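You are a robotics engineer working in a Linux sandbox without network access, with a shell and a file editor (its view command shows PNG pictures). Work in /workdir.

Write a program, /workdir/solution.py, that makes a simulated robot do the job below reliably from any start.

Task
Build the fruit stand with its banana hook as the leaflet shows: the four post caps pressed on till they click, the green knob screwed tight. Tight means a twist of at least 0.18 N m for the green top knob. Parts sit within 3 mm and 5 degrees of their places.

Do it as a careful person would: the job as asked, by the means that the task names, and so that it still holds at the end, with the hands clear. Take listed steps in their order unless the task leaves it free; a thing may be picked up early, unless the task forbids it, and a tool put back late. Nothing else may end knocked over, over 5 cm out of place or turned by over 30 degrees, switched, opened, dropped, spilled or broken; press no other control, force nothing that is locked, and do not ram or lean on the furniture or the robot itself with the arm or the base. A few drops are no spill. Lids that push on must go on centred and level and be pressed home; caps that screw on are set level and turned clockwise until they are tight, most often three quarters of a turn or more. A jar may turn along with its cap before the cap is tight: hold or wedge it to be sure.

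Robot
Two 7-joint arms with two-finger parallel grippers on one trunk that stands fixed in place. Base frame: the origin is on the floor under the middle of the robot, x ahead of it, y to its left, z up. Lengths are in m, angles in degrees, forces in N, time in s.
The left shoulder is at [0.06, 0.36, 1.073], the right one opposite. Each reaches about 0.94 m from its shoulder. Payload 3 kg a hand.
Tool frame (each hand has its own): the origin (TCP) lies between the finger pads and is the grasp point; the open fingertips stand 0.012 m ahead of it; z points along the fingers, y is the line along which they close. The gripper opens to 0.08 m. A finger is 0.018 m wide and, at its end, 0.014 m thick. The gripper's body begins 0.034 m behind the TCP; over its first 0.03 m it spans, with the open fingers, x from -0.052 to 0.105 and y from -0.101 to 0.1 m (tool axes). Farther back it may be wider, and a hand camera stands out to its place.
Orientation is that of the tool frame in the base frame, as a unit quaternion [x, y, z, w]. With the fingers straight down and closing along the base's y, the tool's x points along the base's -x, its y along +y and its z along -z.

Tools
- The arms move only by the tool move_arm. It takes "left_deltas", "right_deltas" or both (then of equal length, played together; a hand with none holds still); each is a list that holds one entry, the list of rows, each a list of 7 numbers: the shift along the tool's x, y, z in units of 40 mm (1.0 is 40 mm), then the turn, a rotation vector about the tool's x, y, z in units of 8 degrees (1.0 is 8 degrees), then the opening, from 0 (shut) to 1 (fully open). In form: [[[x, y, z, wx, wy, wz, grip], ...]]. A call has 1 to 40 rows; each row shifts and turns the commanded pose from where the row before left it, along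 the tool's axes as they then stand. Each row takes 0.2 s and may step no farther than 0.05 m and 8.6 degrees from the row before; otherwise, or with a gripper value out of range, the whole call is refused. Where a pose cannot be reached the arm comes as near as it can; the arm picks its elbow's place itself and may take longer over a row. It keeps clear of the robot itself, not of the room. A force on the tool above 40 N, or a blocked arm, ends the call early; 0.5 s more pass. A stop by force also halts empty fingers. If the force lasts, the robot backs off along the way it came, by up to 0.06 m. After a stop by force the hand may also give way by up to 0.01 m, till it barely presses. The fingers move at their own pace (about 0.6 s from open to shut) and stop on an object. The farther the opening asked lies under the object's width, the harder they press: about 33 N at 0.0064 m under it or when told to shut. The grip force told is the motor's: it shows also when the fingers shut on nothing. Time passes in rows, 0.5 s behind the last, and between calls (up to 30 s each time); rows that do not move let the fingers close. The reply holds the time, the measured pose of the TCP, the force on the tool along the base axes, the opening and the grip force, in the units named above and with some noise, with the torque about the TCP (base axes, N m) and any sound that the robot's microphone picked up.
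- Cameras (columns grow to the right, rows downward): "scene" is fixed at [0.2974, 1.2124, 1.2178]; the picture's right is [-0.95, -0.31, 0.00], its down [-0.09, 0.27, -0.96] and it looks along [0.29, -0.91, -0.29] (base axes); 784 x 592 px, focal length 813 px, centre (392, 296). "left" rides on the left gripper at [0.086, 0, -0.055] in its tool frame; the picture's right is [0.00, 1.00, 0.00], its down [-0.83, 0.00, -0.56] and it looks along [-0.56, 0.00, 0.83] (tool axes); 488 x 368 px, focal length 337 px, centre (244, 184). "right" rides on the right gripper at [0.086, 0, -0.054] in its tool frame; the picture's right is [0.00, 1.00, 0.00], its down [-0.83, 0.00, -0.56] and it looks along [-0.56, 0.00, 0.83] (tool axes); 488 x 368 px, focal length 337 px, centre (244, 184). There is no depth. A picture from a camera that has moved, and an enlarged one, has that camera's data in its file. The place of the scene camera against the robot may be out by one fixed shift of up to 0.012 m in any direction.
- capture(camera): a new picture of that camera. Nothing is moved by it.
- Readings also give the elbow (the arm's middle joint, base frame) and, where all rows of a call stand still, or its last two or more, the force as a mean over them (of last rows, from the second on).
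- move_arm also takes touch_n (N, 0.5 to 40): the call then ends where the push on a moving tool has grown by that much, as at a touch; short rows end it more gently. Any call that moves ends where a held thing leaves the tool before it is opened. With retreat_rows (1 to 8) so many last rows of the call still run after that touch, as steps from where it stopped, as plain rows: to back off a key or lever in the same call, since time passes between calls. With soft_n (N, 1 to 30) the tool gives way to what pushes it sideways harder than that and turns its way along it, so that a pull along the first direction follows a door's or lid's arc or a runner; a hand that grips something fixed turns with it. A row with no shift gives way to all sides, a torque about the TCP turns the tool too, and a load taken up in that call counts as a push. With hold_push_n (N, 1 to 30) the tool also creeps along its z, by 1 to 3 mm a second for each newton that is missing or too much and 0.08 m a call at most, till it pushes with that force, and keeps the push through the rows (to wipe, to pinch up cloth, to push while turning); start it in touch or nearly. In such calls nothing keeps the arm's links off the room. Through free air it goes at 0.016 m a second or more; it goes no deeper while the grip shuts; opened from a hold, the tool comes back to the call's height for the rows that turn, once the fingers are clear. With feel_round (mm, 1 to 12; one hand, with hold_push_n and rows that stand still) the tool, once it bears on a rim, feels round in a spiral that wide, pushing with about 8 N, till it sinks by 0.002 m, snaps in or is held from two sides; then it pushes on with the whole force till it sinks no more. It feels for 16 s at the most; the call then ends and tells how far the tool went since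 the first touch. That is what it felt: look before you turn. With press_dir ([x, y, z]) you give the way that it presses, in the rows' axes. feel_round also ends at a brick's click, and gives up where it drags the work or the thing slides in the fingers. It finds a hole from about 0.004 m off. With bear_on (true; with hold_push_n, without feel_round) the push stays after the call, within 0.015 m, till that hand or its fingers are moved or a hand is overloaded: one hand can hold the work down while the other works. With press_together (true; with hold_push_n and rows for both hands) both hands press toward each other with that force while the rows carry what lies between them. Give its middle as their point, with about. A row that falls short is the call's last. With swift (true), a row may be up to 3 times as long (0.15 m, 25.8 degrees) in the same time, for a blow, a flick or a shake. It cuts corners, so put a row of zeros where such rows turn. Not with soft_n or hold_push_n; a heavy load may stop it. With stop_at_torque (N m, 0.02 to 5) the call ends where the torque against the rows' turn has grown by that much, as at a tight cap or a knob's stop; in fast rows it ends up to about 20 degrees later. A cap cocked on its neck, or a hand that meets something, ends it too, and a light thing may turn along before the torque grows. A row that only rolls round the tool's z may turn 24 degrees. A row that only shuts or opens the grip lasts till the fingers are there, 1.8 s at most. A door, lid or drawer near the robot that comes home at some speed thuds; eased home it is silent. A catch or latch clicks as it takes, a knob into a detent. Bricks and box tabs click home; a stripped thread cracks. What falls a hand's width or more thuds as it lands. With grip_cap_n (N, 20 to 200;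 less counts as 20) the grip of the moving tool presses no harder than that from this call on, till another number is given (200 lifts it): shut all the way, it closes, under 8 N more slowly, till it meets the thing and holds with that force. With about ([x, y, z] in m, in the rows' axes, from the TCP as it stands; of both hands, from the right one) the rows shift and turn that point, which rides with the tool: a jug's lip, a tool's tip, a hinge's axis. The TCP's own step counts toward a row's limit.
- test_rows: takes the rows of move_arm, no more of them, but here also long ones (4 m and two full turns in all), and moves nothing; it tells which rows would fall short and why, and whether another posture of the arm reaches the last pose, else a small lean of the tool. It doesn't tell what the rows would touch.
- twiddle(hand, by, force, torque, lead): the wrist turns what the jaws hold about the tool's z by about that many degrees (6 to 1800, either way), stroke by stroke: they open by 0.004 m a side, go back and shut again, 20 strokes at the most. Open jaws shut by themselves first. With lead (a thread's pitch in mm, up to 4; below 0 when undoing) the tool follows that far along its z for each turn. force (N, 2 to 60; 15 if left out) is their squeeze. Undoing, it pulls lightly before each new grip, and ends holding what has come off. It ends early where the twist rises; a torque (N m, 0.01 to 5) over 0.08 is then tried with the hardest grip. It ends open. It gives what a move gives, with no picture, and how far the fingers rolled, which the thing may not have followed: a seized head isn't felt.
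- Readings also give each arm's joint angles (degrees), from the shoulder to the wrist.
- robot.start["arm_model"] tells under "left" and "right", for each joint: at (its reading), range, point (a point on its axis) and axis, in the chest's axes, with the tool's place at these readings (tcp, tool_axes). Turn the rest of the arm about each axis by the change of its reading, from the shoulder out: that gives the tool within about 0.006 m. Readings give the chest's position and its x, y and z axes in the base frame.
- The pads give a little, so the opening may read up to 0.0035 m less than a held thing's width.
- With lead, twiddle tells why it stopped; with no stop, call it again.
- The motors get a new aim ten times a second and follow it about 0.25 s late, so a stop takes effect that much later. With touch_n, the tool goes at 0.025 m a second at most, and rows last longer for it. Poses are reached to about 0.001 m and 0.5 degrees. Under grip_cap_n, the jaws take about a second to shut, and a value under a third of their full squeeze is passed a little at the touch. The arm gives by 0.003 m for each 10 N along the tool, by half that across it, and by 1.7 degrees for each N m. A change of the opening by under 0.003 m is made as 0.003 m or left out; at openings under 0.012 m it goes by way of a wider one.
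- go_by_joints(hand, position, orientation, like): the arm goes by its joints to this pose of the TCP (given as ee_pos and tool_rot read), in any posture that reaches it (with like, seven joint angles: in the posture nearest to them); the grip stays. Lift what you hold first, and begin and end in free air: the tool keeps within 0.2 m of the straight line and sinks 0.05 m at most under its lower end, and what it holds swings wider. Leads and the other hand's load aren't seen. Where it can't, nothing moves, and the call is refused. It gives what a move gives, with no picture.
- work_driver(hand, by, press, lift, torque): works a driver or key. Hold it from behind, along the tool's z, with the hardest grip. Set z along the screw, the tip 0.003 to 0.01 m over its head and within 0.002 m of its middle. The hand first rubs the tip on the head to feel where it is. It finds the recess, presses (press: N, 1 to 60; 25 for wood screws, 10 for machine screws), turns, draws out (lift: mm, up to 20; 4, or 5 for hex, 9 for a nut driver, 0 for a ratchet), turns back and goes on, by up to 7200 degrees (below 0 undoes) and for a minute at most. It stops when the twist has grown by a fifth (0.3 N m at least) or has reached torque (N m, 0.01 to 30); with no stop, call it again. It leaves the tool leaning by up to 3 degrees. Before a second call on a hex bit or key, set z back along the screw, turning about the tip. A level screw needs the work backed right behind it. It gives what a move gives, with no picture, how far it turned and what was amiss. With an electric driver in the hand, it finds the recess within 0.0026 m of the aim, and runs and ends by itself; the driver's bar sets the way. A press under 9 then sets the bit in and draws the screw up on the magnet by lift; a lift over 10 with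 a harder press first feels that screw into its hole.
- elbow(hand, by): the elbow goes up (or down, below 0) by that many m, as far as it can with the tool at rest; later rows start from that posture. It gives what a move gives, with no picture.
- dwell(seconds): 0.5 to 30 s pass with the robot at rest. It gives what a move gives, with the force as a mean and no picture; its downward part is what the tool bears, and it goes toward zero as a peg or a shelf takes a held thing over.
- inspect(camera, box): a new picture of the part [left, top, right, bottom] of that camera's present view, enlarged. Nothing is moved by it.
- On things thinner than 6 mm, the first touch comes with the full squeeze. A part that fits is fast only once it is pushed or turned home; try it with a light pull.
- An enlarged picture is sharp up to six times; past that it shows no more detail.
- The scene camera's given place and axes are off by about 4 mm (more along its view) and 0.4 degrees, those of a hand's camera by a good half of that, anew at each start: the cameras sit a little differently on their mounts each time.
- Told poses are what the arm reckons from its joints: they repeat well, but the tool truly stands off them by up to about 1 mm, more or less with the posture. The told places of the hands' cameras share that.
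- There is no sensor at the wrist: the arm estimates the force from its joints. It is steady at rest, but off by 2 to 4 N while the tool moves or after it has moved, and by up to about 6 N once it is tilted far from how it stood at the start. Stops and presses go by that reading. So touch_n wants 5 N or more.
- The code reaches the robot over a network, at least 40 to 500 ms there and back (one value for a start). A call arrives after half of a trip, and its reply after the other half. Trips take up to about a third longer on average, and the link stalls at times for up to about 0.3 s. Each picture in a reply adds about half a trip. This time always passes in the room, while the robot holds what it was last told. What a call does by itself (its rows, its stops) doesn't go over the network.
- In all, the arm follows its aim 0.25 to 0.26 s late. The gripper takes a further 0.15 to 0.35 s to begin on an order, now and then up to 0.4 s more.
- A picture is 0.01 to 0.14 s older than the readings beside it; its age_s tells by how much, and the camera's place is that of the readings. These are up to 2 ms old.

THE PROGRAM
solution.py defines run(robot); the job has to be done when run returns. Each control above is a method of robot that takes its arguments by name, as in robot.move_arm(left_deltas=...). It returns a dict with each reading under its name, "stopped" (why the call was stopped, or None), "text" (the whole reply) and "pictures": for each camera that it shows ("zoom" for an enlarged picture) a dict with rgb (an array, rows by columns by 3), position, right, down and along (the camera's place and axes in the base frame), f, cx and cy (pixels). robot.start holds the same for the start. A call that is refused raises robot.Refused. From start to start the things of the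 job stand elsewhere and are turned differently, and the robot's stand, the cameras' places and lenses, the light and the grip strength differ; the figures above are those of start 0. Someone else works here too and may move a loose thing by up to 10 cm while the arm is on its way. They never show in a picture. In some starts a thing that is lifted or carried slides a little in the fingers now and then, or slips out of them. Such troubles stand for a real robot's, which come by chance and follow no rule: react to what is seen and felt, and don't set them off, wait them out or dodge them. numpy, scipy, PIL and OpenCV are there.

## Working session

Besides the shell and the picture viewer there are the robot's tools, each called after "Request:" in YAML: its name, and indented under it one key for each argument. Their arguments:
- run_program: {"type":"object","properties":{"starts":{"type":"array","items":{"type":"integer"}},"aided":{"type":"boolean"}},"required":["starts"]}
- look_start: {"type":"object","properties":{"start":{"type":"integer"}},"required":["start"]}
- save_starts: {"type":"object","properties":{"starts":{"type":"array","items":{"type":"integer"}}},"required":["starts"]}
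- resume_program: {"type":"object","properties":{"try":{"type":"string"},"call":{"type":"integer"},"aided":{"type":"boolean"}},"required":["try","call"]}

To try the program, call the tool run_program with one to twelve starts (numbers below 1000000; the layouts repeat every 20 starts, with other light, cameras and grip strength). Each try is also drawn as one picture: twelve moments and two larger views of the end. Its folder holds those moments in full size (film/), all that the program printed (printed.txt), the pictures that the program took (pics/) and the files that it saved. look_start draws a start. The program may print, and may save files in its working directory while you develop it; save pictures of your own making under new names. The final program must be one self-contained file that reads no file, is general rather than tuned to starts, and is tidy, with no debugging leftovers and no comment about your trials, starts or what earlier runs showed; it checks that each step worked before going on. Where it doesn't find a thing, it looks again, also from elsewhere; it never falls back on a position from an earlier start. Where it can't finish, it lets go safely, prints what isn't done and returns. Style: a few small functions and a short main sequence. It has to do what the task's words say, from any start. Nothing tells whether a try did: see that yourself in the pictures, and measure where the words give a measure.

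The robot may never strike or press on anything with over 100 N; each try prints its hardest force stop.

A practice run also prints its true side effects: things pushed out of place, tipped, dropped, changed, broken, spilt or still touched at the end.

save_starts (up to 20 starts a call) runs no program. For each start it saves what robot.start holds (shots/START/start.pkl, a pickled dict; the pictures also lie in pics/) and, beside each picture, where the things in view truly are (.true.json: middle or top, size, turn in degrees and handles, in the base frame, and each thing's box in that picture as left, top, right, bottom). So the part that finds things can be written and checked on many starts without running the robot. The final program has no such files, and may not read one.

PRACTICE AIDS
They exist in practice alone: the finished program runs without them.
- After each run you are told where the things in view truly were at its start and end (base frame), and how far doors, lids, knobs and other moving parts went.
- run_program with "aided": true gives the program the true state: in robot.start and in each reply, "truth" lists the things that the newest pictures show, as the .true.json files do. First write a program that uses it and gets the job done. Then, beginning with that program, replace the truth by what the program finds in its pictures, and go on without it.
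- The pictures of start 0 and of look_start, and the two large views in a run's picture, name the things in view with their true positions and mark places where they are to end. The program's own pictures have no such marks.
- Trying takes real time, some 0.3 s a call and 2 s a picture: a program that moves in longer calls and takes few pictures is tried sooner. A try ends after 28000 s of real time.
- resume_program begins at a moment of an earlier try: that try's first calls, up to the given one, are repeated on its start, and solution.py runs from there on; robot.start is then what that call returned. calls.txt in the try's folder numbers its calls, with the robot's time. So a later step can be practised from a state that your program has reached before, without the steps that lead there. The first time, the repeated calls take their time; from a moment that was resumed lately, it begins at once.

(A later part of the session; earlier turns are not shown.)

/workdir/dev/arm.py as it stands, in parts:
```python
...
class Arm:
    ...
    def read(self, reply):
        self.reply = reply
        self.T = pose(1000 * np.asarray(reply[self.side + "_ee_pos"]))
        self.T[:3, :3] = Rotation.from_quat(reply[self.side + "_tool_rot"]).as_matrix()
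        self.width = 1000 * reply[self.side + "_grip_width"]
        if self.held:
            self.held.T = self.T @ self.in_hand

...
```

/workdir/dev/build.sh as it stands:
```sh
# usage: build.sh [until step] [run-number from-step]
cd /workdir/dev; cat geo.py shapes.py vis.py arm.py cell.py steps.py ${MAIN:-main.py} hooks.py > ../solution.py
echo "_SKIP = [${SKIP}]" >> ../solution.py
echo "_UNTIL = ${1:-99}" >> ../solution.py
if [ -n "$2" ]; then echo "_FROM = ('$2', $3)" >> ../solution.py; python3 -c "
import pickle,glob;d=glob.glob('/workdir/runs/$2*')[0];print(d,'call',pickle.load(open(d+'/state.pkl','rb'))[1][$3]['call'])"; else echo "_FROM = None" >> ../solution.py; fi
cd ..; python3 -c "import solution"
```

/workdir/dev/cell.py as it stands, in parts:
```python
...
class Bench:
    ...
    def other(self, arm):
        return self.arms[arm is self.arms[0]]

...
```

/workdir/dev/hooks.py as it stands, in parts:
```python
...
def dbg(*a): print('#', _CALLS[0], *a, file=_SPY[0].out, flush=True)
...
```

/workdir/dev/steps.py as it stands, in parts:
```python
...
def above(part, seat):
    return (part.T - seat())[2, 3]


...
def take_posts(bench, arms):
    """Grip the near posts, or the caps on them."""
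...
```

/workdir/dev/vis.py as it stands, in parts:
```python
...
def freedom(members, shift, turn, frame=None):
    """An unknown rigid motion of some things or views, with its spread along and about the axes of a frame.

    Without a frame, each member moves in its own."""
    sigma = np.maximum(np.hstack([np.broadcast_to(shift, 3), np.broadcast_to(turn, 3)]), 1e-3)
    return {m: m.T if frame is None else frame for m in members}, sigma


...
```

```bash
cd /workdir; cat dev/steps.py dev/main.py dev/hooks.py
```

```text
# ---------------------------------------------------------------- taking a part

CANTS = [pose(turn=(angle, 0, 0)) for angle in sorted(range(-12, 13), key=abs)]


@dataclass
class Grasp:
    arm: Arm
    part: Thing
    turn: np.ndarray    # the turn of the part's frame that suits its seat
    hold: np.ndarray    # the tool in that frame
    cant: np.ndarray    # a small sideways lean while taking it, for reach


def drawback(arm, T, opening, things, lift):
    """What speaks against working with the tool at this pose."""
    if not (arm.reaches(T) and arm.reaches(up(lift) @ T)):
        return 200.0
    room = clearance(arm.hand(T, opening), things, 12)
    return (12 - room) ** 2 / 8 + 50 * (room < 0.5) + ((arm.heading(T) + 70 * arm.sign) / 80) ** 2


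def plan_grasp(bench, kind, seat):
    """The arm, the loose part and the grasp that leave most room, both where it lies and in its seat."""
    parts = [part for part in bench.loose if part.kind is kind]
    holds = [(rank + abs(angle) / 4 + 10 * (yaw not in kind.turns), pose((x, 0, kind.grip_z + abs(angle) / 8), yaw) @ DOWN @ lean(angle))
             for (rank, x), yaw, angle in itertools.product(enumerate(kind.grip_x), {180, *kind.turns}, kind.leans)]
    best, least = None, 200.0
    for arm, (cost, hold) in itertools.product(bench.arms, sorted(holds, key=lambda pair: pair[0])):
        if cost < least:
            cost += drawback(arm, seat @ hold, kind.width + 5, bench.obstacles(*parts), kind.depth + 4)
        for part, turn in itertools.product(parts, kind.turns):
            if cost < least:
                T = part.T @ pose(yaw=turn) @ hold
                cant = next((C for C in CANTS if arm.reaches(T @ C) and arm.reaches(up(45) @ T @ C)), CANTS[0])
                total = cost + 4 * norm(rotvec(cant)) + norm(part.T[:2, 3] - (0, 300 * arm.sign)) / 100
                if total < least:
                    total += drawback(arm, T @ cant, kind.width + 8, bench.obstacles(part), 45)
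                if total < least:
                    best, least = Grasp(arm, part, pose(yaw=turn), hold, cant), total
    if not best:
        raise Setback(f"no {kind.name} is to be had")
    dbg('plan', kind.name, best.arm.side, best.part.T[:3, 3], 'hold', best.hold[:3, 3], rotvec(best.hold @ DOWN), 'cant', rotvec(best.cant), 'heads', best.arm.heading(best.part.T @ best.turn @ best.hold).round(), best.arm.heading(seat @ best.hold).round(), 'cost', round(least, 1))
    return best


def look_over(bench, arm, part):
    """Measure a loose part again from close above it."""
    views = [bench.look(arm)]
    seen, share = best_fit(views, part.kind, [part.T], bench.obstacles(part), spread=0.5)
    dbg('look_over', part.kind.name, (inv(part.T) @ seen.T)[:3, 3], rotvec(inv(part.T) @ seen.T), round(share, 2))
    if share < 0.45:
        raise Setback(f"the {part.kind.name} is not where it was")
    return seen.T


def check_hold(arm, kind):
    if abs(arm.width - kind.width + 1) > 3.5:
        arm.held = None
        raise Setback(f"the {kind.name} is not in the {arm.side} hand")


def take(bench, grasp, seat):
    arm, part = grasp.arm, grasp.part
    part.T = part.T @ grasp.turn
    bench.stand_by(bench.other(arm), seat[:3, 3])
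    arm.opening = 80.0
    bench.travel(arm, arm.within_reach(up(100) @ part.T @ grasp.hold @ grasp.cant))
    part.T = look_over(bench, arm, part)
    goal = part.T @ grasp.hold @ grasp.cant
    arm.go(up(40) @ goal, step=15, touch_n=10)
    look_over(bench, arm, part)
    arm.grip(part.kind.width + 2 * np.clip(clearance(arm.hand(goal, part.kind.width), bench.obstacles(part)) - 3, 4, 10))
    if arm.go(goal, step=5, touch_n=10):
        raise Setback(f"the fingers met something over the {part.kind.name}")
    arm.grip(0)
    check_hold(arm, part.kind)
    arm.held, arm.in_hand = part, inv(grasp.hold)
    arm.go(up(45) @ arm.aim, step=8)
    check_hold(arm, part.kind)


# ---------------------------------------------------------------- putting it in

def miss(part, T):
    """How far the part's corners stand off those of this pose, sideways."""
    return norm((apply(part.T, part.shape.corners) - apply(T, part.shape.corners))[:, :2], axis=1).max()


def measure(bench, arm, part, reach):
    """Fit the part and the stand to what both hands see; returns how well the part fits."""
    around = apply(part.T, part.shape.corners)
    around = np.vstack([around + (25, 25, 10), around - (25, 25, 30)])
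    views = [bench.look(arm), bench.look(bench.other(arm), around)]
    stand = [thing for thing in bench.stand if thing is not part]
    before = part.T, bench.base.T  # dbg(
    upper = [thing for thing in {*stand, part} if thing.kind in (MAST, HOOK_ARM, KNOB) and thing is not arm.held]
    socket = bench.base.T @ pose((SOCKET_X, 0, (PLATE + SOCKET_TOP) / 2))
    for reach in (10,) * bool(upper) + (reach, 2):
        sway = 0.5 * (part.kind is MAST)
        own = freedom([part], (reach, 0.6, reach), (sway, reach / 2 * (part.kind.turns != ROUND), 0.2), arm.T) if arm.held else freedom([part], min(reach, 3), (0, 1, 1))
        freedoms = [own, freedom(stand, (reach / 2, reach / 2, 0), (0, 0, reach / 4), bench.base.T),
                    freedom(views[:1], 0.5, 0.1), freedom(views[1:], 1.0, 0.15), freedom(upper, 0.3, 1.5, socket),
                    *(freedom([thing], thing.kind.play[:3], thing.kind.play[3:]) for thing in stand if any(thing.kind.play))]
        shares = fit(views, [part, *stand], freedoms, bench.loose, reach)
    dbg('measure', part.kind.name, 'part', (inv(before[0]) @ part.T)[:3, 3], rotvec(inv(before[0]) @ part.T), 'base', (inv(before[1]) @ bench.base.T)[:3, 3], rotvec(inv(before[1]) @ bench.base.T)[2:], 'share', round(shares[part], 2), round(shares[bench.base], 2))
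    for m in bench.built(MAST): dbg('   mast', (inv(bench.base.T) @ m.T)[:3, 3], rotvec(inv(bench.base.T) @ m.T), round(shares[m], 2))
    if shares[bench.base] < 0.4:
        raise Setback("the stand is not where it was")
    if arm.held:
        arm.in_hand = inv(arm.T) @ part.T
    return shares[part]


def line_up(bench, arm, seat, height):
    """Bring the held part straight over its seat, by sight."""
    part = arm.held
    for _ in range(4):
        arm.go(up(height) @ seat() @ inv(arm.in_hand), step=4)
        check_hold(arm, part.kind)
        measure(bench, arm, part, 2.5)
        dbg('  lined', (inv(seat()) @ part.T)[:3, 3], rotvec(inv(seat()) @ part.T), round(miss(part, seat()), 2), 'aim', round(miss(Thing(part.shape, arm.aim @ arm.in_hand), seat()), 2))
        if miss(Thing(part.shape, arm.aim @ arm.in_hand), seat()) < 0.8:
            return


def above(part, seat):
    return (part.T - seat())[2, 3]


def set_in(bench, arm, seat):
    """Lower the held part into its guide till it rests."""
    part, depth = arm.held, arm.held.kind.depth
    for _ in range(3):
        line_up(bench, arm, seat, depth + 4)
        start, entry, end = (up(z) @ seat() @ inv(arm.in_hand) for z in (depth + 4, depth - 4, -1))
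        arm.follow(arm.path(arm.aim, up(-1) @ start) + arm.path(up(-1) @ start, entry, step=1.5) + arm.path(entry, end, step=4), touch_n=10)
        dbg('set_in', part.kind.name, 'above', round(above(part, seat), 2), arm.reply['stopped'])
        if above(part, seat) < 2:
            return
        arm.go(start, step=5)
    raise Setback(f"the {part.kind.name} does not go in")


def press_on(bench, arm, seat):
    """Set the held cap on its peg and press it till it clicks."""
    part, depth = arm.held, arm.held.kind.depth
    for _ in range(3):
        line_up(bench, arm, seat, depth + 4)
        start, end = (up(z) @ seat() @ inv(arm.in_hand) for z in (depth + 4, -1))
        arm.go(end, step=1, touch_n=14)
        heard = arm.reply.get("heard", "")
        dbg('press_on touch', round(above(part, seat), 2), arm.reply['stopped'])
        for _ in range(5):
            if "snap" in heard or above(part, seat) > 3:
                break
            arm.go(up(-2) @ arm.aim, step=1)
            heard = arm.reply.get("heard", "")
            dbg('press_on more', round(above(part, seat), 2), arm.reply[arm.side + '_wrist_force'], heard)
        if "snap" in heard:
            arm.go(end, step=2)
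            return
        arm.go(start, step=5)
    raise Setback(f"the {part.kind.name} does not click on")


def screw_on(bench, arm, seat):
    """Set the held knob on the stud and turn it tight, while the other hand holds the stand."""
    part, depth = arm.held, arm.held.kind.depth
    line_up(bench, arm, seat, depth + 4)
    arm.go(seat() @ inv(arm.in_hand), step=1, touch_n=6)
    dbg('screw_on touch', round(above(part, seat), 2), arm.reply['stopped'])
    take_posts(bench, [bench.other(arm)])
    for _ in range(3):
        reply = bench.robot.twiddle(hand=arm.side, by=1080, force=20, torque=0.25, lead=1.0)
        arm.read(reply)
        arm.aim = arm.T
        dbg('twiddle', round(above(part, seat), 2), {k: v for k, v in reply.items() if not k.startswith(('left', 'chest', 'pict'))})
        if reply['stopped']: break
    leave_posts(bench, [bench.other(arm)])
    bench.stand_by(bench.other(arm), seat()[:3, 3])


def let_go(bench, arm):
    part, arm.held = arm.held, None
    arm.grip(part.kind.width + 2 * np.clip(clearance(arm.hand(), bench.obstacles(part)) - 2, 2.5, 8))
    arm.go(up(35) @ arm.aim, step=8)
    arm.opening = 80.0
    arm.go(arm.within_reach(up(60) @ arm.aim))


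def recover(bench):
    """Bring empty hands clear and look at everything anew."""
    for arm in bench.arms:
        if not arm.held and arm.opening < 80:
            arm.grip(max(arm.width + 6, arm.opening))
            arm.go(arm.within_reach(up(50) @ arm.aim), step=10)
            arm.opening = 80.0
    if not any(arm.held for arm in bench.arms):
        bench.survey()


def insist(step):
    """Make a step try again after a setback."""
    def tries(bench, *args):
        for left in reversed(range(4)):
            try:
                return step(bench, *args)
            except Setback as setback:
                dbg('SETBACK', setback)
                if not left:
                    raise
                print(f"{setback}: trying again")
                recover(bench)
    return tries


@insist
def build_in(bench, kind, seat, fasten=set_in):
    if not any(arm.held for arm in bench.arms):
        take(bench, plan_grasp(bench, kind, seat()), seat())
    arm = next(arm for arm in bench.arms if arm.held)
    part = arm.held
    bench.travel(arm, arm.within_reach(up(kind.depth + 20) @ seat() @ inv(arm.in_hand)))
    check_hold(arm, kind)
    measure(bench, arm, part, 4)
    fasten(bench, arm, seat)
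    let_go(bench, arm)
    measure(bench, arm, part, 3)
    dbg('placed', kind.name, (inv(seat()) @ part.T)[:3, 3], rotvec(inv(seat()) @ part.T))
    part.T = seat()
    bench.loose.remove(part)
    bench.stand.append(part)


# ---------------------------------------------------------------- moving the stand

def take_posts(bench, arms):
    """Grip the near posts, or the caps on them."""
    height, width = (POST_TOP + CAP.grip_z, CAP.width) if bench.built(CAP) else (POST_TOP - 14, 26)
    holds = [pose((-85.3, 112.4 * arm.sign, height), -90 * arm.sign) @ DOWN for arm in arms]
    for arm, hold in zip(arms, holds):
        arm.opening = 80.0
        bench.travel(arm, up(110) @ bench.base.T @ hold)
    see_stand(bench, arms)
    for arm, hold in zip(arms, holds):
        arm.opening = width + 24
        if arm.go(up(45) @ bench.base.T @ hold, step=15) or arm.go(bench.base.T @ hold, step=5, touch_n=10):
            raise Setback("the fingers met something over a post")
    for arm in arms:
        arm.opening = 0.0
    move_both(arms, [[arm.aim] for arm in arms])


def leave_posts(bench, arms):
    for arm in arms:
        arm.opening = arm.width + 24
    move_both(arms, [[arm.aim] for arm in arms])
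    for arm in arms:
        arm.go(up(40) @ arm.aim, step=10)
        arm.opening = 80.0
        arm.go(up(70) @ arm.aim)
    see_stand(bench, arms)


@insist
def slide(bench, goal):
    """Slide the stand over the table to this pose, with both hands."""
    take_posts(bench, bench.arms)
    start, motion = bench.base.T, inv(bench.base.T) @ goal
    shares = np.linspace(0, 1, int(norm(motion[:3, 3]) / 6 + abs(yaw_of(motion))) + 2)[1:]
    way = [start @ pose(k * motion[:3, 3], k * yaw_of(motion)) @ inv(start) for k in shares]
    move_both(bench.arms, [[step @ arm.aim for step in way] for arm in bench.arms])
    bench.move_stand(goal)
    leave_posts(bench, bench.arms)


def see_stand(bench, arms):
    views = [bench.look(arm) for arm in arms]
    seen, share = best_fit(views, BASE, [bench.base.T], bench.obstacles(bench.base), spread=0.7)
    dbg('see_stand', seen.T[:3, 3], yaw_of(seen.T).round(2), (inv(bench.base.T) @ seen.T)[:3, 3], round(share, 2))
    if share < 0.4:
        raise Setback("the stand is not where it was")
    bench.move_stand(seen.T)


def on(thing, at, yaw=0):
    """A seat on a thing, which follows the thing."""
    return lambda: thing.T @ pose(at, yaw)


def in_notches(bench, x):
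    """The seat of a slat, which follows both bearers."""
    def seat():
        left, right = ((inv(bench.base.T) @ bearer.T)[0, 3] for bearer in bench.built(BEARER))
        return bench.base.T @ pose((x + (left + right) / 2, 0, 28), 90 - np.degrees((left - right) / np.ptp(GROOVE_Y)))
    return seat


def run(robot):
    bench = Bench(robot)
    survey(bench)
    base, home = bench.base, bench.base.T
    slide(bench, pose((680, 15, TABLE)))
    for y in GROOVE_Y:
        build_in(bench, BEARER, on(base, (0, y, 14)))
    slide(bench, pose((625, 0, TABLE)))
    for x in NOTCH_X:
        build_in(bench, SLAT, in_notches(bench, x))
    for y in (112.4, -112.4):
        build_in(bench, END_BOARD, on(base, (0, y, PLATE)))
    for z, x in itertools.product((PLATE, PLATE + 34), (85.3, -85.3)):
        build_in(bench, LONG_BOARD, on(base, (x, 0, z), 90))
    for x, y in POSTS:
        build_in(bench, CAP, on(base, (x, y, POST_TOP)), press_on)
    build_in(bench, MAST, on(base, (SOCKET_X, 0, PLATE)))
    build_in(bench, HOOK_ARM, on(bench.built(MAST)[0], (0, 0, 220), 180))
    build_in(bench, KNOB, on(bench.built(MAST)[0], (0, 0, 240)), screw_on)
    slide(bench, home)


def survey(bench):
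    bench.survey()


# ---- development hooks
import pickle as _pk, time as _tm
np.set_printoptions(precision=2, suppress=True, linewidth=200)
_LOG = []
_fit = fit
_SAVE = [True]
def _name(t): return t.kind.name if t.kind else 'hand'
def fit(views, things, freedoms, others=(), reach=4.0):
    before = [t.T for t in things]
    r = _fit(views, things, freedoms, others, reach)
    if _SAVE[0]:
        _LOG.append(dict(views=[(v.id, v.T) for v in views], things=[(_name(t), t.T, b, r[t]) for t, b in zip(things, before)],
                         others=[(_name(t), t.T) for t in others if t not in things], call=_CALLS[0]))
    return r
_find = find
def find(*a):
    _SAVE[0] = False
    try: return _find(*a)
    finally: _SAVE[0] = True
_VIEWS = []
_CALLS = [0]
_look = Bench.look
def _look2(self, arm, points=None):
    v = _look(self, arm, points)
    v.id = len(_VIEWS)
    _VIEWS.append(dict(call=_CALLS[0], side=arm.side, T=v.T, f=v.f, centre=v.centre, white=v.white, hands=[(a.T, a.width) for a in self.arms]))
    return v
Bench.look = _look2
class _Spy:
    def __init__(s, robot): s.r = robot; s.start = robot.start; s.Refused = robot.Refused; s.out = open('trace.txt', 'w')
    def __getattr__(s, name):
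        def call(**k):
            _CALLS[0] += 1
            r = getattr(s.r, name)(**k)
            if name not in ('capture', 'inspect'):
                side = 'left' if 'left_deltas' in k or k.get('hand') == 'left' else 'right'
                extra = [l for l in r['text'].split('\n') if not l.startswith(('t:', 'left_', 'right_', 'chest', 'left joints', 'right joints'))]
                print(_CALLS[0], name, side, {a: (len(b[0]) if 'deltas' in a else b) for a, b in k.items()}, r.get(side + '_ee_pos'), 'F', r.get(side + '_wrist_force'), 'w', r.get(side + '_grip_width'), r['stopped'] or '', *extra, file=s.out, flush=True)
            return r
        return call
_SPY = []
def dbg(*a): print('#', _CALLS[0], *a, file=_SPY[0].out, flush=True)
_STEP = [0]
_DEPTH = [0]
_KINDS = {k.name: k for k in (BASE, *PARTS)}
_STATES = {}
def _step(f):
    def g(bench, *a, **k):
        if _DEPTH[0]: return f(bench, *a, **k)
        _STEP[0] += 1
        if _STEP[0] == 1 and _FROM:
            st = _OLD[1][_FROM[1]]
            bench.stand, bench.loose = ([Thing(_KINDS[n].shape, T, _KINDS[n]) for n, T in st[key]] for key in ('stand', 'loose'))
            for arm, (m, o) in zip(bench.arms, st['arms']): arm.mount, arm.opening = m, o
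            for key, v in st['extra'].items(): setattr(bench, key, v)
        if _FROM and _STEP[0] < _FROM[1]: return
        if _STEP[0] in _SKIP: return
        _STATES[_STEP[0]] = dict(call=_CALLS[0], arms=[(a.mount, a.opening) for a in bench.arms], extra={k: v for k, v in vars(bench).items() if isinstance(v, (np.ndarray, float, int))},
                                 **{key: [(t.kind.name, t.T) for t in getattr(bench, key)] for key in ('stand', 'loose')})
        dbg('=== STEP', _STEP[0], getattr(a[0], 'name', '') if a else '', 'wall', round(_tm.time() - _T0))
        if _STEP[0] > _UNTIL: raise _Done()
        _DEPTH[0] += 1
        try: return f(bench, *a, **k)
        finally: _DEPTH[0] -= 1; _dump()
    return g
class _Done(BaseException): pass
survey, slide, build_in = map(_step, (survey, slide, build_in))
_run = run
_T0 = _tm.time()
def _dump():
    _pk.dump((_VIEWS, _LOG), open('log.pkl', 'wb')); _pk.dump((_SPY[0].start, _STATES), open('state.pkl', 'wb'))
def run(robot):
    global _OLD
    spy = _Spy(robot); _SPY.append(spy)
    if _FROM:
        import glob
        _OLD = _pk.load(open(glob.glob(f'/workdir/runs/{_FROM[0]}*/state.pkl')[0], 'rb'))
        spy.start = {**robot.start, 'pictures': _OLD[0]['pictures']}
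        _CALLS[0] = _OLD[1][_FROM[1]]['call']
        now = spy.start; init = Arm.__init__
        def init2(self, r, side):
            r.start = _OLD[0]; init(self, r, side); self.read(now); self.aim = self.T
        Arm.__init__ = init2
    try: _run(spy)
    except _Done: pass
    except Setback as e: print('FAILED', e); dbg('FAILED', e)
    finally: _dump()
```

```bash
cd /workdir; cat dev/tr.sh dev/ov.py dev/lib.py dev/fake.py; ls runs; ls runs/013*; V=1 W=260 sh dev/tr.sh 013 | tail -60
```

```text
# tr.sh run [from call] [to call] : compact trace; V=1 also shows the calls
f=$(ls -d /workdir/runs/$1* | tail -1)/trace.txt
awk -v a=${2:-0} -v b=${3:-99999} '{n=($1=="#")?$2:$1; if(n>=a&&n<=b)print}' $f | sed -e 's/move_arm //; s/_deltas//g; s/  */ /g; s/\[ /[/g; s/ \]/]/g; s/-0\. /0 /g; s/-0\.\]/0]/g' | { if [ -n "$V" ]; then grep -v ' route .* room [23]'; else grep -E '^#|stop|touch:|click|thud|left the|sound|heard' | grep -v ' route .* room [23]' | grep -v ' lag '; fi; } | cut -c1-${W:-200}
"""ov.py run call [call...] : overlays of the last fit at these calls"""
from lib import *
r=Run(sys.argv[1]); ims=[]
for c in sys.argv[2:]:
    ks=[k for k,L in enumerate(r.log) if L['call']==abs(int(c))]
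    ims+=r.show(ks[-1]) if int(c)>0 else [cv2.resize(r.view(i).rgb,None,fx=1.6,fy=1.6,interpolation=cv2.INTER_CUBIC) for i,_ in r.log[ks[-1]]['views']]
sheet(ims,2)
"""offline helpers: from lib import *"""
import pickle,glob,json,sys,os,time
from PIL import Image
_d=os.path.dirname(os.path.abspath(__file__))
for _f in 'geo shapes vis arm cell steps'.split():
    if os.path.exists(f'{_d}/{_f}.py'): exec(compile(open(f'{_d}/{_f}.py').read(),f'{_d}/{_f}.py','exec'))
np.set_printoptions(precision=2,suppress=True,linewidth=200)
KINDS={k.name:k for k in (BASE,*PARTS)}
def thing(name,T): return Thing(KINDS[name].shape,T,KINDS[name])
class Run:
    def __init__(s,pat):
        s.dir=sorted(glob.glob(f'/workdir/runs/{pat}*'))[-1]
        s.meta,s.log=pickle.load(open(s.dir+'/log.pkl','rb'))[:2]
        s.files=sorted((f for f in glob.glob(s.dir+'/pics/*.png') if not os.path.basename(f).startswith('000')),key=lambda f:int(os.path.basename(f).split('_')[0]))
    def view(s,i,T=None):
        m=s.meta[i]; rgb=np.array(Image.open(s.files[i]).convert('RGB'))
        v=View(dict(rgb=rgb,f=m['f'],cx=m['centre'][0]+.5,cy=m['centre'][1]+.5),m['T'] if T is None else T,m['white'],[Thing(hand_shape(round(w)),H) for H,w in m['hands']])
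        v.rgb=rgb;v.id=i;return v
    def show(s,k,scale=1.6,before=False):
        L=s.log[k]; th=[thing(n,b if before else T) for n,T,b,r in L['things']]; ot=[thing(n,T) for n,T in L['others'] if n in KINDS]
        return [draw(s.view(i,None if before else T),th,ot,scale) for i,T in L['views']]
def draw(view,things,others=(),scale=2,col=(255,0,255)):
    im=cv2.resize(view.rgb.astype(np.uint8),None,fx=scale,fy=scale,interpolation=cv2.INTER_CUBIC)
    for th in things:
        p,t=view.edges(th,[*things,*others])
        for u in view.project(p): cv2.circle(im,tuple(int(a) for a in np.round(((u+.5)*scale-.5)*16)),18,col if th.kind is BASE else (0,255,255),-1,cv2.LINE_AA,4)
    return im
def sheet(ims,cols,name='/workdir/pics/m.png'):
    h=max(i.shape[0] for i in ims);w=max(i.shape[1] for i in ims)
    M=np.zeros((h*((len(ims)+cols-1)//cols),w*cols,3),np.uint8)
    for k,i in enumerate(ims): M[(k//cols)*h:(k//cols)*h+i.shape[0],(k%cols)*w:(k%cols)*w+i.shape[1]]=i
    Image.fromarray(M).save(name)
"""kinematic stand-in for the robot: checks plans, routes and reach on the saved layouts"""
import sys
from lib import *
import lib
NAMES={'bamboo base with posts':BASE,'long dark board':LONG_BOARD,'floor slat':SLAT,'end board with hand slot':END_BOARD,'notched bearer':BEARER,'mast':MAST,'banana hook arm':HOOK_ARM,'green top knob':KNOB}
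def layout(n):
    th={}
    for c in('scene','left','right'):
        for t in json.load(open(f'/workdir/shots/{n}/pics/000_{c}.true.json'))['things']: th[(t['name'],tuple(t['centre']))]=t
    out=[]
    for t in th.values():
        k=NAMES.get(t['name'])
        if not k: continue
        c=np.array(t['centre'])*1000; z=t['foot_top_z'][0]*1000
        yaw=t['yaw']+(0 if k in(LONG_BOARD,SLAT,END_BOARD) else 90); yaw=(yaw+90)%180-90
        T=pose((c[0],c[1],z),yaw)@pose({BASE:(-22.8,0,0),HOOK_ARM:(61,0,0)}.get(k,(0,0,0)),180*(k is HOOK_ARM))
        out.append(Thing(k.shape,T,k))
    h=[t for t in out if t.kind is HOOK_ARM]
    if h:
        for x in(-73,-8):
            for y in(-70,-135): out.append(Thing(CAP.shape,pose(apply(h[0].T,(-x,-y,0))),CAP))
    return out
class Fake:
    def __init__(s,n):
        s.start=pickle.load(open(f'/workdir/shots/{n}/start.pkl','rb')); s.r=dict(s.start); s.r['stopped']=None; s.calls=0; s.rowsn=0
    def move_arm(s,**k):
        s.calls+=1
        for arm in s.bench.arms:
            rows=k.get(arm.side+'_deltas')
            if rows:
                T=arm.T; bad=0; low=99
                for r in rows[0]:
                    assert norm(r[:3])*40<50 and norm(r[3:6])*8<8.6,r
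                    T=T@pose(np.array(r[:3])*40,turn=np.array(r[3:6])*8); s.rowsn+=1
                    bad+=not arm.reaches(T)
                if bad: print('   UNREACHED rows',bad,arm.side,T[:3,3])
                s.r[arm.side+'_ee_pos']=T[:3,3]/1000; s.r[arm.side+'_tool_rot']=Rotation.from_matrix(T[:3,:3]).as_quat()
                s.r[arm.side+'_grip_width']=r[6]*.08 or s.w/1000
        return dict(s.r)
def go(n,verbose):
    G=vars(lib); exec(compile(open('/workdir/dev/main.py').read(),'main.py','exec'),G)
    f=Fake(n); L=layout(n); f.w=26
    def dbg(*a):
        if a[0]=='plan': f.w=KINDS[a[1]].width
        if a[0]=='plan' and (verbose or a[-1]>35): print(*a)
        if a[0]=='route' and a[5]<22: print('  ',*a)
    def survey(b):
        f.bench=b; b.stand=[t for t in L if t.kind is BASE]; b.loose=[t for t in L if t.kind is not BASE]
        if any(map(b.missing,PARTS)): raise Setback('layout incomplete')
        b.home=b.base.T
        for a in b.arms: b.stand_by(a)
    G.update(dbg=dbg,survey=survey,look_over=lambda *a:None,measure=lambda *a,**k:1,see_stand=lambda *a:None,print=lambda *a:None)
    t=time.time()
    try: G['run'](f)
    except Setback as e: print('SETBACK',e)
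    print(n,'calls',f.calls,'rows',f.rowsn,'cpu',round(time.time()-t))
for n in sys.argv[2:]: go(int(n),int(sys.argv[1]))
002_start13
003_start0
004_start13
005_start16
006_start16
007_start19
008_start19
009_start19
010_start19
011_start0
012_start0
013_start0
calls.txt
film
film.png
log.pkl
pics
printed.txt
solution.py
state.pkl
trace.txt
130 right {'right': 10, 'touch_n': 10} [0.7423, -0.2609, 0.7671] F [-1.0, 1.3, 0.3] w 0.046 
131 right {'right': 1} [0.7423, -0.2608, 0.767] F [0.3, 2.5, 0.1] w 0.0253 
132 right {'right': 7} [0.7416, -0.2607, 0.8118] F [-2.7, 2.6, -0.5] w 0.0253 
133 right {'right': 17} [0.718, -0.0011, 1.064] F [-1.8, -0.2, -0.7] w 0.0253 
134 right {'right': 2} [0.7177, -0.0016, 1.0386] F [-1.6, -0.1, -1.5] w 0.0253 
# 134 lag [-0.33 1.41 -0.32] [0.02 0.17 -0.14]
# 136 measure hook arm part [0.19 -0.29 0.71] [0.01 -0.02 0.04] base [-1.17 -0.06 0] [0.08] share 0.91 0.92
# 136 mast [127.06 0.11 19.77] [0.02 0.1 -1.63] 0.82
137 right {'right': 6} [0.7173, 0.0003, 1.0218] F [-2.5, 2.0, -0.7] w 0.0253 
# 139 measure hook arm part [0 -0.05 -0.05] [-0.02 0.02 -0.07] base [0.19 0.24 0] [-0.05] share 0.83 0.9
# 139 mast [127.08 0.11 19.67] [0.03 0.09 1.25] 0.84
# 139 lined [0.45 0.29 24.02] [0.06 0.27 -2.8] 4.72 aim 5.0
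140 right {'right': 2} [0.7173, -0.0019, 1.022] F [-2.0, 2.9, -2.0] w 0.0253 
# 142 measure hook arm part [-0.04 0 -0.4] [0. 0.03 0.01] base [-0.02 0.1 0.] [0.03] share 0.95 0.91
# 142 mast [127.12 0.12 19.67] [0.02 0.04 -0.72] 0.79
# 142 lined [0.21 1.18 23.82] [0.03 0.24 1.7] 4.19 aim 3.77
143 right {'right': 2} [0.7168, 0.0, 1.0215] F [-2.1, 2.7, -1.4] w 0.0253 
# 145 measure hook arm part [0.02 -0.04 0.26] [0.01 -0.03 0.03] base [0.06 -0.16 0] [0.02] share 0.87 0.89
# 145 mast [127.2 0.14 19.64] [0.03 0.06 -0.39] 0.68
# 145 lined [0.95 0.03 23.61] [0.08 0.23 -0.12] 1.06 aim 0.77
146 right {'right': 11, 'touch_n': 10} [0.7172, 0.0002, 0.9989] F [-2.6, 1.1, 3.1] w 0.0253 
# 146 lag [-0.1 -0.26 -1.97] [0.23 0.12 0.14]
# 146 set_in hook arm above 0.95 None
147 right {'right': 1} [0.7173, 0.0001, 0.9967] F [-2.1, 1.0, 1.6] w 0.0423 
148 right {'right': 6} [0.7172, -0.0002, 1.0322] F [-0.7, 1.2, 0.1] w 0.0423 
149 right {'right': 3} [0.7171, 0.0001, 1.0924] F [-0.5, 1.2, 1.2] w 0.08 
# 151 measure hook arm part [5.94 0.26 -0.15] [0.07 5.06 0.4] base [0.48 -0.16 0] [-0.09] share 0.94 0.88
# 151 mast [127.83 0.07 19.81] [-0.05 -1.96 -0.2] 0.78
# 151 placed hook arm [-0.19 -0.19 0.75] [-0.25 3.15 0.2]
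# 151 === STEP 22 knob wall 157
# 151 plan knob right [629.87 -364.42 748.16] hold [0. 0. 20.] [0. 0 0.] cant [0. 0. 0.] heads 60.0 -0.0 cost 7.8
152 right {'right': 32} [0.6298, -0.3646, 1.0927] F [-1.6, 1.8, -1.1] w 0.08 
153 right {'right': 8} [0.63, -0.3651, 0.8683] F [-1.3, 1.4, -1.1] w 0.08 
# 154 look_over knob [0.42 0.36 0] [0 0 0] 0.9
155 right {'right': 6, 'touch_n': 10} [0.6293, -0.3637, 0.8084] F [-1.5, 2.3, 0.9] w 0.08 
# 156 look_over knob [-0.2 -0.06 0] [0. 0 0.] 0.96
157 right {'right': 1} [0.6292, -0.3637, 0.8085] F [-1.7, 2.2, 0.8] w 0.052 
158 right {'right': 10, 'touch_n': 10} [0.6296, -0.3638, 0.7685] F [-1.6, 0.0, 1.4] w 0.052 
159 right {'right': 1} [0.6296, -0.3638, 0.7685] F [-1.8, -0.1, 1.3] w 0.0308 
160 right {'right': 7} [0.6293, -0.3642, 0.8131] F [-1.9, 1.0, -1.2] w 0.0308 
161 right {'right': 20} [0.7445, -0.0001, 1.0758] F [-1.3, 1.1, -1.8] w 0.0308 
162 right {'right': 2} [0.7443, -0.0004, 1.0501] F [-2.0, 2.1, -0.4] w 0.0308 
# 164 measure knob part [0.4 -0.4 -0.29] [0 0 0] base [-0.67 -0.12 0] [0.07] share 0.91 0.86
# 164 mast [127.79 0.19 19.94] [0.13 -1.67 -0.22] 0.88
165 right {'right': 5} [0.7444, 0.0002, 1.0351] F [-1.7, 1.5, 1.4] w 0.0308 
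# 167 measure knob part [-0.28 -0.25 -0.66] [0 0 0.] base [-0.36 -0.08 0] [0.03] share 0.91 0.86
# 167 mast [127.8 0.22 19.9] [0.17 -1.68 -1.11] 0.68
# 167 lined [0.06 0.32 14.37] [-0.05 0.31 1.05] 0.87 aim 0.43
168 right {'right': 16, 'touch_n': 6} [0.7447, -0.0002, 1.0267] F [-1.3, 1.2, 1.9] w 0.0308 stopped in row 14 (right hand): the force on the tool changed by as much as was asked; the commanded pose now lies on the row's line, as far along as the tool got stopp
# 168 lag [-0.22 -0.09 -5.97] [0.06 0.19 -0.13]
# 168 screw_on touch 5.97 stopped in row 14 (right hand): the force on the tool changed by as much as was asked; the commanded pose now lies on the row's line, as far along as the tool got
169 left {'left': 15} [0.5388, 0.1167, 1.1254] F [0.2, 0.2, 0.1] w 0.08 left hand out of reach, approached as far as the arm can: row 15 (row 15: the arm would meet the other arm; short by 0.005 m and 1.0 degrees)
# 169 lag [4.77 -0.4 -0.7] [-0.4 -1.05 -0.91]
170 left {'left': 6} [0.5384, 0.1166, 1.1048] F [1.6, -0.4, 0.6] w 0.08 left hand out of reach, approached as far as the arm can: row 1 (row 1: the arm would meet the other arm; short by 0.014 m and 0.0 degrees)
# 170 lag [4.67 -0.8 -151.3] [-0.4 -1.22 -0.91]
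# 171 see_stand [625.18 0.08 740.] -0.05 [0.56 0.46 0] 0.83
172 left {'left': 16} [0.5385, 0.1167, 1.105] F [2.0, -0.5, 0.3] w 0.0559 left hand out of reach, approached as far as the arm can: row 1 (row 1: the arm would meet the other arm; short by 0.014 m and 0.0 degrees)
# 172 lag [4.14 -1.48 -216.5] [-0.41 -1.22 -1.18]
173 left {'left': 40, 'touch_n': 10} [0.5385, 0.1167, 1.105] F [1.8, -0.3, 0.5] w 0.0559 left hand out of reach, approached as far as the arm can: row 1 (row 1: the arm would meet the other arm; short by 0.005 m and 0.0 degrees)
# 173 lag [2.1 -0.77 -197.37] [-0.31 -0.92 -0.89]
```

```bash
cd /workdir; python3 - <<'E'
import re
s=open('dev/steps.py').read()
old=s[s.index("    take_posts(bench, [bench.other(arm)])\n    for _ in range(3):"):s.index("def let_go")]
new='''    for _ in range(4):
        reply = bench.robot.twiddle(hand=arm.side, by=1080, force=20, torque=0.25, lead=1.0)
        arm.read(reply)
        arm.aim = arm.T
        dbg('twiddle', round(above(part, seat), 2), {k: v for k, v in reply.items() if not k.startswith(('left', 'chest', 'pict'))})
        if reply['stopped']: break


'''
s=s.replace(old,new)
s=s.replace("freedom(upper, 0.3, 1.5, socket)","freedom(upper, 0.3, (1.5, 1.5, 0.15), socket)")
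open('dev/steps.py','w').write(s)
E
SKIP="2,3,4,*range(6,20)" sh dev/build.sh 22
```

```text
(no output)
```

Request:
run_program:
  starts: [0]

```text
start 0: the program ran to its end; ended at 356 s after 116 calls; force stops 0; side effects: none; picture: runs/014_start0/film.png
truly, at the start (base frame, m): bamboo base with posts middle [0.701, 0.02, 0.788], turned -87.0 degrees; long dark board middle [0.867, 0.325, 0.765], turned -90.0 degrees; floor slat middle [0.713, 0.325, 0.755], turned -90.0 degrees; long dark board middle [0.829, 0.325, 0.765], turned -90.0 degrees; floor slat middle [0.669, 0.325, 0.755], turned -90.0 degrees; long dark board middle [0.791, 0.325, 0.765], turned -90.0 degrees; floor slat middle [0.625, 0.325, 0.755], turned -90.0 degrees; long dark board middle [0.753, 0.325, 0.765], turned -90.0 degrees; floor slat middle [0.581, 0.325, 0.755], turned -90.0 degrees; end board with hand slot middle [0.876, -0.227, 0.782], turned -89.0 degrees; notched bearer middle [0.714, -0.161, 0.758], turned -89.0 degrees; end board with hand slot middle [0.836, -0.228, 0.782], turned -89.0 degrees; notched bearer middle [0.715, -0.206, 0.758], turned -89.0 degrees; mast middle [0.86, -0.377, 0.873], turned -89.0 degrees; banana hook arm middle [0.714, -0.261, 0.76], turned -89.0 degrees; green top knob middle [0.629, -0.363, 0.761], turned -89.0 degrees
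truly, at the end (base frame, m): bamboo base with posts middle [0.647, 0.001, 0.788], turned -90.0 degrees; long dark board middle [0.867, 0.325, 0.765], turned -90.0 degrees; floor slat middle [0.713, 0.325, 0.755], turned -90.0 degrees; long dark board middle [0.829, 0.325, 0.765], turned -90.0 degrees; floor slat middle [0.669, 0.325, 0.755], turned -90.0 degrees; long dark board middle [0.791, 0.325, 0.765], turned -90.0 degrees; floor slat middle [0.625, 0.325, 0.755], turned -90.0 degrees; long dark board middle [0.753, 0.325, 0.765], turned -90.0 degrees; floor slat middle [0.581, 0.325, 0.755], turned -90.0 degrees; end board with hand slot middle [0.876, -0.227, 0.782], turned -89.0 degrees; notched bearer middle [0.714, -0.161, 0.758], turned -89.0 degrees; end board with hand slot middle [0.836, -0.228, 0.782], turned -89.0 degrees; notched bearer middle [0.715, -0.206, 0.758], turned -89.0 degrees; mast middle [0.747, 0.002, 0.886], turned 0.0 degrees; banana hook arm middle [0.682, 0.002, 0.99], turned -91.0 degrees; green top knob middle [0.743, 0.001, 1.014], turned -171.0 degrees
```

```bash
cd /workdir; V=1 W=1200 sh dev/tr.sh 014 100 | tail -30
```

```text
100 right {'right': 7} [0.6296, -0.3632, 0.8131] F [-0.5, 1.3, -0.5] w 0.0308 
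101 right {'right': 20} [0.7437, 0.0009, 1.0744] F [-0.5, 0.5, -1.4] w 0.0308 
# 101 lag [-0.43 0.25 1.41] [0.32 -0.13 -0.2]
102 right {'right': 2} [0.7439, 0.0007, 1.0506] F [-1.8, 1.3, -2.7] w 0.0308 
# 104 measure knob part [1.14 -0.62 -0.48] [0. 0 0.] base [0.16 -0.52 0] [0.03] share 0.94 0.9
# 104 mast [127.39 -0.07 20.06] [0.16 -1.52 -0.12] 0.89
105 right {'right': 5} [0.7437, 0.0008, 1.0351] F [-2.9, 2.3, -0.7] w 0.0308 
# 107 measure knob part [-0.12 -0.38 -0.02] [0. 0 0.] base [0.5 -0.11 0] [-0.04] share 0.89 0.92
# 107 mast [127.42 -0.09 19.97] [0.16 -1.66 -0.15] 0.88
# 107 lined [0.54 0.54 14.76] [-0.05 -0.06 -0.34] 0.64 aim 0.08
108 right {'right': 17, 'touch_n': 6} [0.7435, 0.0005, 1.0268] F [-1.9, 2.5, 1.2] w 0.0308 stopped in row 14 (right hand): the force on the tool changed by as much as was asked; the commanded pose now lies on the row's line, as far along as the tool got stopped in row 14 (right hand): the force on the tool changed by as much as was asked; the commanded pose now lies on the row's line, as far along as the tool got
# 108 lag [-0.09 0.24 -6.47] [0.05 -0.06 0.34]
# 108 screw_on touch 6.47 stopped in row 14 (right hand): the force on the tool changed by as much as was asked; the commanded pose now lies on the row's line, as far along as the tool got
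109 twiddle right {'hand': 'right', 'by': 1080, 'force': 20, 'torque': 0.25, 'lead': 1.0} [0.7432, -0.0002, 1.0246] F [-0.8, -0.5, -0.2] w 0.0481 fingers rolled: 980.0 strokes: 6
# 109 twiddle 4.22 {'stopped': None, 'text': 't: 250.4\nleft_ee_pos: [0.5197, 0.3184, 1.1249]\nleft_tool_rot: [0.425, 0.835, -0.159, 0.31]\nleft_wrist_force: [1.2, -0.1, 1.5]\nleft_mean force: [1.17, -0.01, 1.45]\nleft_wrist_torque: [-0.08, 0.08, 0.3]\nleft_grip_width: 0.08\nleft_finger_force: 0.1\nleft_joint angles: [18.5, -28.8, -19.9, 147.0, 36.6, 41.2, -79.0]\nleft_elbow: [-0.0109, 0.4131, 1.3869]\nright_ee_pos: [0.7432, -0.0002, 1.0246]\nright_tool_rot: [0.644, 0.765, 0.011, 0.011]\nright_wrist_force: [-0.8, -0.5, -0.2]\nright_mean force: [-0.87, -0.36, -0.29]\nright_wrist_torque: [-0.02, -0.06, -0.11]\nright_grip_width: 0.0481\nright_finger_force: 0.1\nright_joint angles: [34.3, 46.8, -11.4, 56.1, 7.8, 76.1, 105.0]\nright_elbow: [0.305, -0.212, 1.23]\nchest position: [-0.0001, -0.0, 1.0729]\nchest axes: [[1.0, 0.0, 0.0], [0.0, 1.0, 0.0], [0.0, 0.0, 1.0]]\nfingers rolled: 980.0\nstrokes: 6', 't': 250.4, 'right_ee_pos': [0.7432, -0.0002, 1.0246], 'right_tool_rot': [0.644, 0.765, 0.011, 0.011], 'right_wrist_force': [-0.8, -0.5, -0.2], 'right_mean force': [-0.87, -0.36, -0.29], 'right_wrist_torque': [-0.02, -0.06, -0.11], 'right_grip_width': 0.0481, 'right_finger_force': 0.1, 'ri
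110 twiddle right {'hand': 'right', 'by': 1080, 'force': 20, 'torque': 0.25, 'lead': 1.0} [0.7437, -0.0001, 1.0232] F [-1.6, 1.3, -0.4] w 0.0478 fingers rolled: 900.0 strokes: 6
# 110 twiddle 2.81 {'stopped': None, 'text': 't: 314.5\nleft_ee_pos: [0.5197, 0.3184, 1.1249]\nleft_tool_rot: [0.425, 0.835, -0.159, 0.31]\nleft_wrist_force: [1.8, -0.4, 1.0]\nleft_mean force: [1.86, -0.36, 1.06]\nleft_wrist_torque: [-0.08, 0.04, 0.05]\nleft_grip_width: 0.08\nleft_finger_force: 0.1\nleft_joint angles: [18.6, -28.8, -19.9, 147.0, 36.6, 41.2, -79.0]\nleft_elbow: [-0.0109, 0.4131, 1.3869]\nright_ee_pos: [0.7437, -0.0001, 1.0232]\nright_tool_rot: [0.649, 0.76, 0.017, 0.013]\nright_wrist_force: [-1.6, 1.3, -0.4]\nright_mean force: [-1.53, 1.3, -0.4]\nright_wrist_torque: [-0.24, -0.04, -0.1]\nright_grip_width: 0.0478\nright_finger_force: 0.1\nright_joint angles: [33.5, 45.9, -9.7, 57.8, 6.6, 74.4, 106.2]\nright_elbow: [0.3039, -0.2152, 1.2341]\nchest position: [-0.0001, -0.0, 1.0729]\nchest axes: [[1.0, 0.0, 0.0], [0.0, 1.0, 0.0], [0.0, 0.0, 1.0]]\nfingers rolled: 900.0\nstrokes: 6', 't': 314.5, 'right_ee_pos': [0.7437, -0.0001, 1.0232], 'right_tool_rot': [0.649, 0.76, 0.017, 0.013], 'right_wrist_force': [-1.6, 1.3, -0.4], 'right_mean force': [-1.53, 1.3, -0.4], 'right_wrist_torque': [-0.24, -0.04, -0.1], 'right_grip_width': 0.0478, 'right_finger_force': 0.1, 'right_join
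111 twiddle right {'hand': 'right', 'by': 1080, 'force': 20, 'torque': 0.25, 'lead': 1.0} [0.7443, -0.0009, 1.0221] F [-2.1, 0.4, -0.6] w 0.0481 the twist at the wrist rose to the torque asked for fingers rolled: 302.0 strokes: 4 stopped: the twist at the wrist rose to the torque asked for
# 111 twiddle 1.81 {'stopped': 'the twist at the wrist rose to the torque asked for', 'text': 't: 351.9\nleft_ee_pos: [0.5197, 0.3184, 1.1249]\nleft_tool_rot: [0.425, 0.835, -0.159, 0.31]\nleft_wrist_force: [1.2, 0.3, 1.5]\nleft_mean force: [1.22, 0.4, 1.62]\nleft_wrist_torque: [-0.05, -0.01, 0.16]\nleft_grip_width: 0.08\nleft_finger_force: 0.1\nleft_joint angles: [18.6, -28.8, -19.9, 147.0, 36.6, 41.2, -79.0]\nleft_elbow: [-0.0109, 0.4131, 1.3869]\nright_ee_pos: [0.7443, -0.0009, 1.0221]\nright_tool_rot: [-0.28, 0.96, -0.002, 0.022]\nright_wrist_force: [-2.1, 0.4, -0.6]\nright_mean force: [-2.2, 0.32, -0.56]\nright_wrist_torque: [-0.18, -0.16, -0.18]\nright_grip_width: 0.0481\nright_finger_force: 0.0\nright_joint angles: [23.6, 45.7, 7.4, 58.1, -6.3, 74.0, -2.4]\nright_elbow: [0.315, -0.237, 1.235]\nchest position: [-0.0001, -0.0, 1.0729]\nchest axes: [[1.0, 0.0, 0.0], [0.0, 1.0, 0.0], [0.0, 0.0, 1.0]]\nfingers rolled: 302.0\nstrokes: 4\nstopped: the twist at the wrist rose to the torque asked for', 't': 351.9, 'right_ee_pos': [0.7443, -0.0009, 1.0221], 'right_tool_rot': [-0.28, 0.96, -0.002, 0.022], 'right_wrist_force': [-2.1, 0.4, -0.6], 'right_mean force': [-2.2, 0.32, -0.56], 
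112 right {'right': 1} [0.7443, -0.0009, 1.0221] F [-2.1, 0.3, -0.6] w 0.0481 
113 right {'right': 6} [0.7441, -0.0007, 1.0572] F [-2.3, 0.7, -0.9] w 0.0481 
114 right {'right': 3} [0.7441, -0.0006, 1.1168] F [-1.9, 1.6, -0.9] w 0.08 
# 116 measure knob part [-0.22 1.77 -1.37] [-0.07 0.87 0.15] base [0.26 -0.06 0] [0.07] share 0.87 0.73
# 116 mast [127.3 0.28 19.85] [0.03 -1.6 0] 0.92
# 116 placed knob [-0.09 0.06 0.52] [-0.13 -0.16 32.45]
# 116 === STEP 23 wall 231
```

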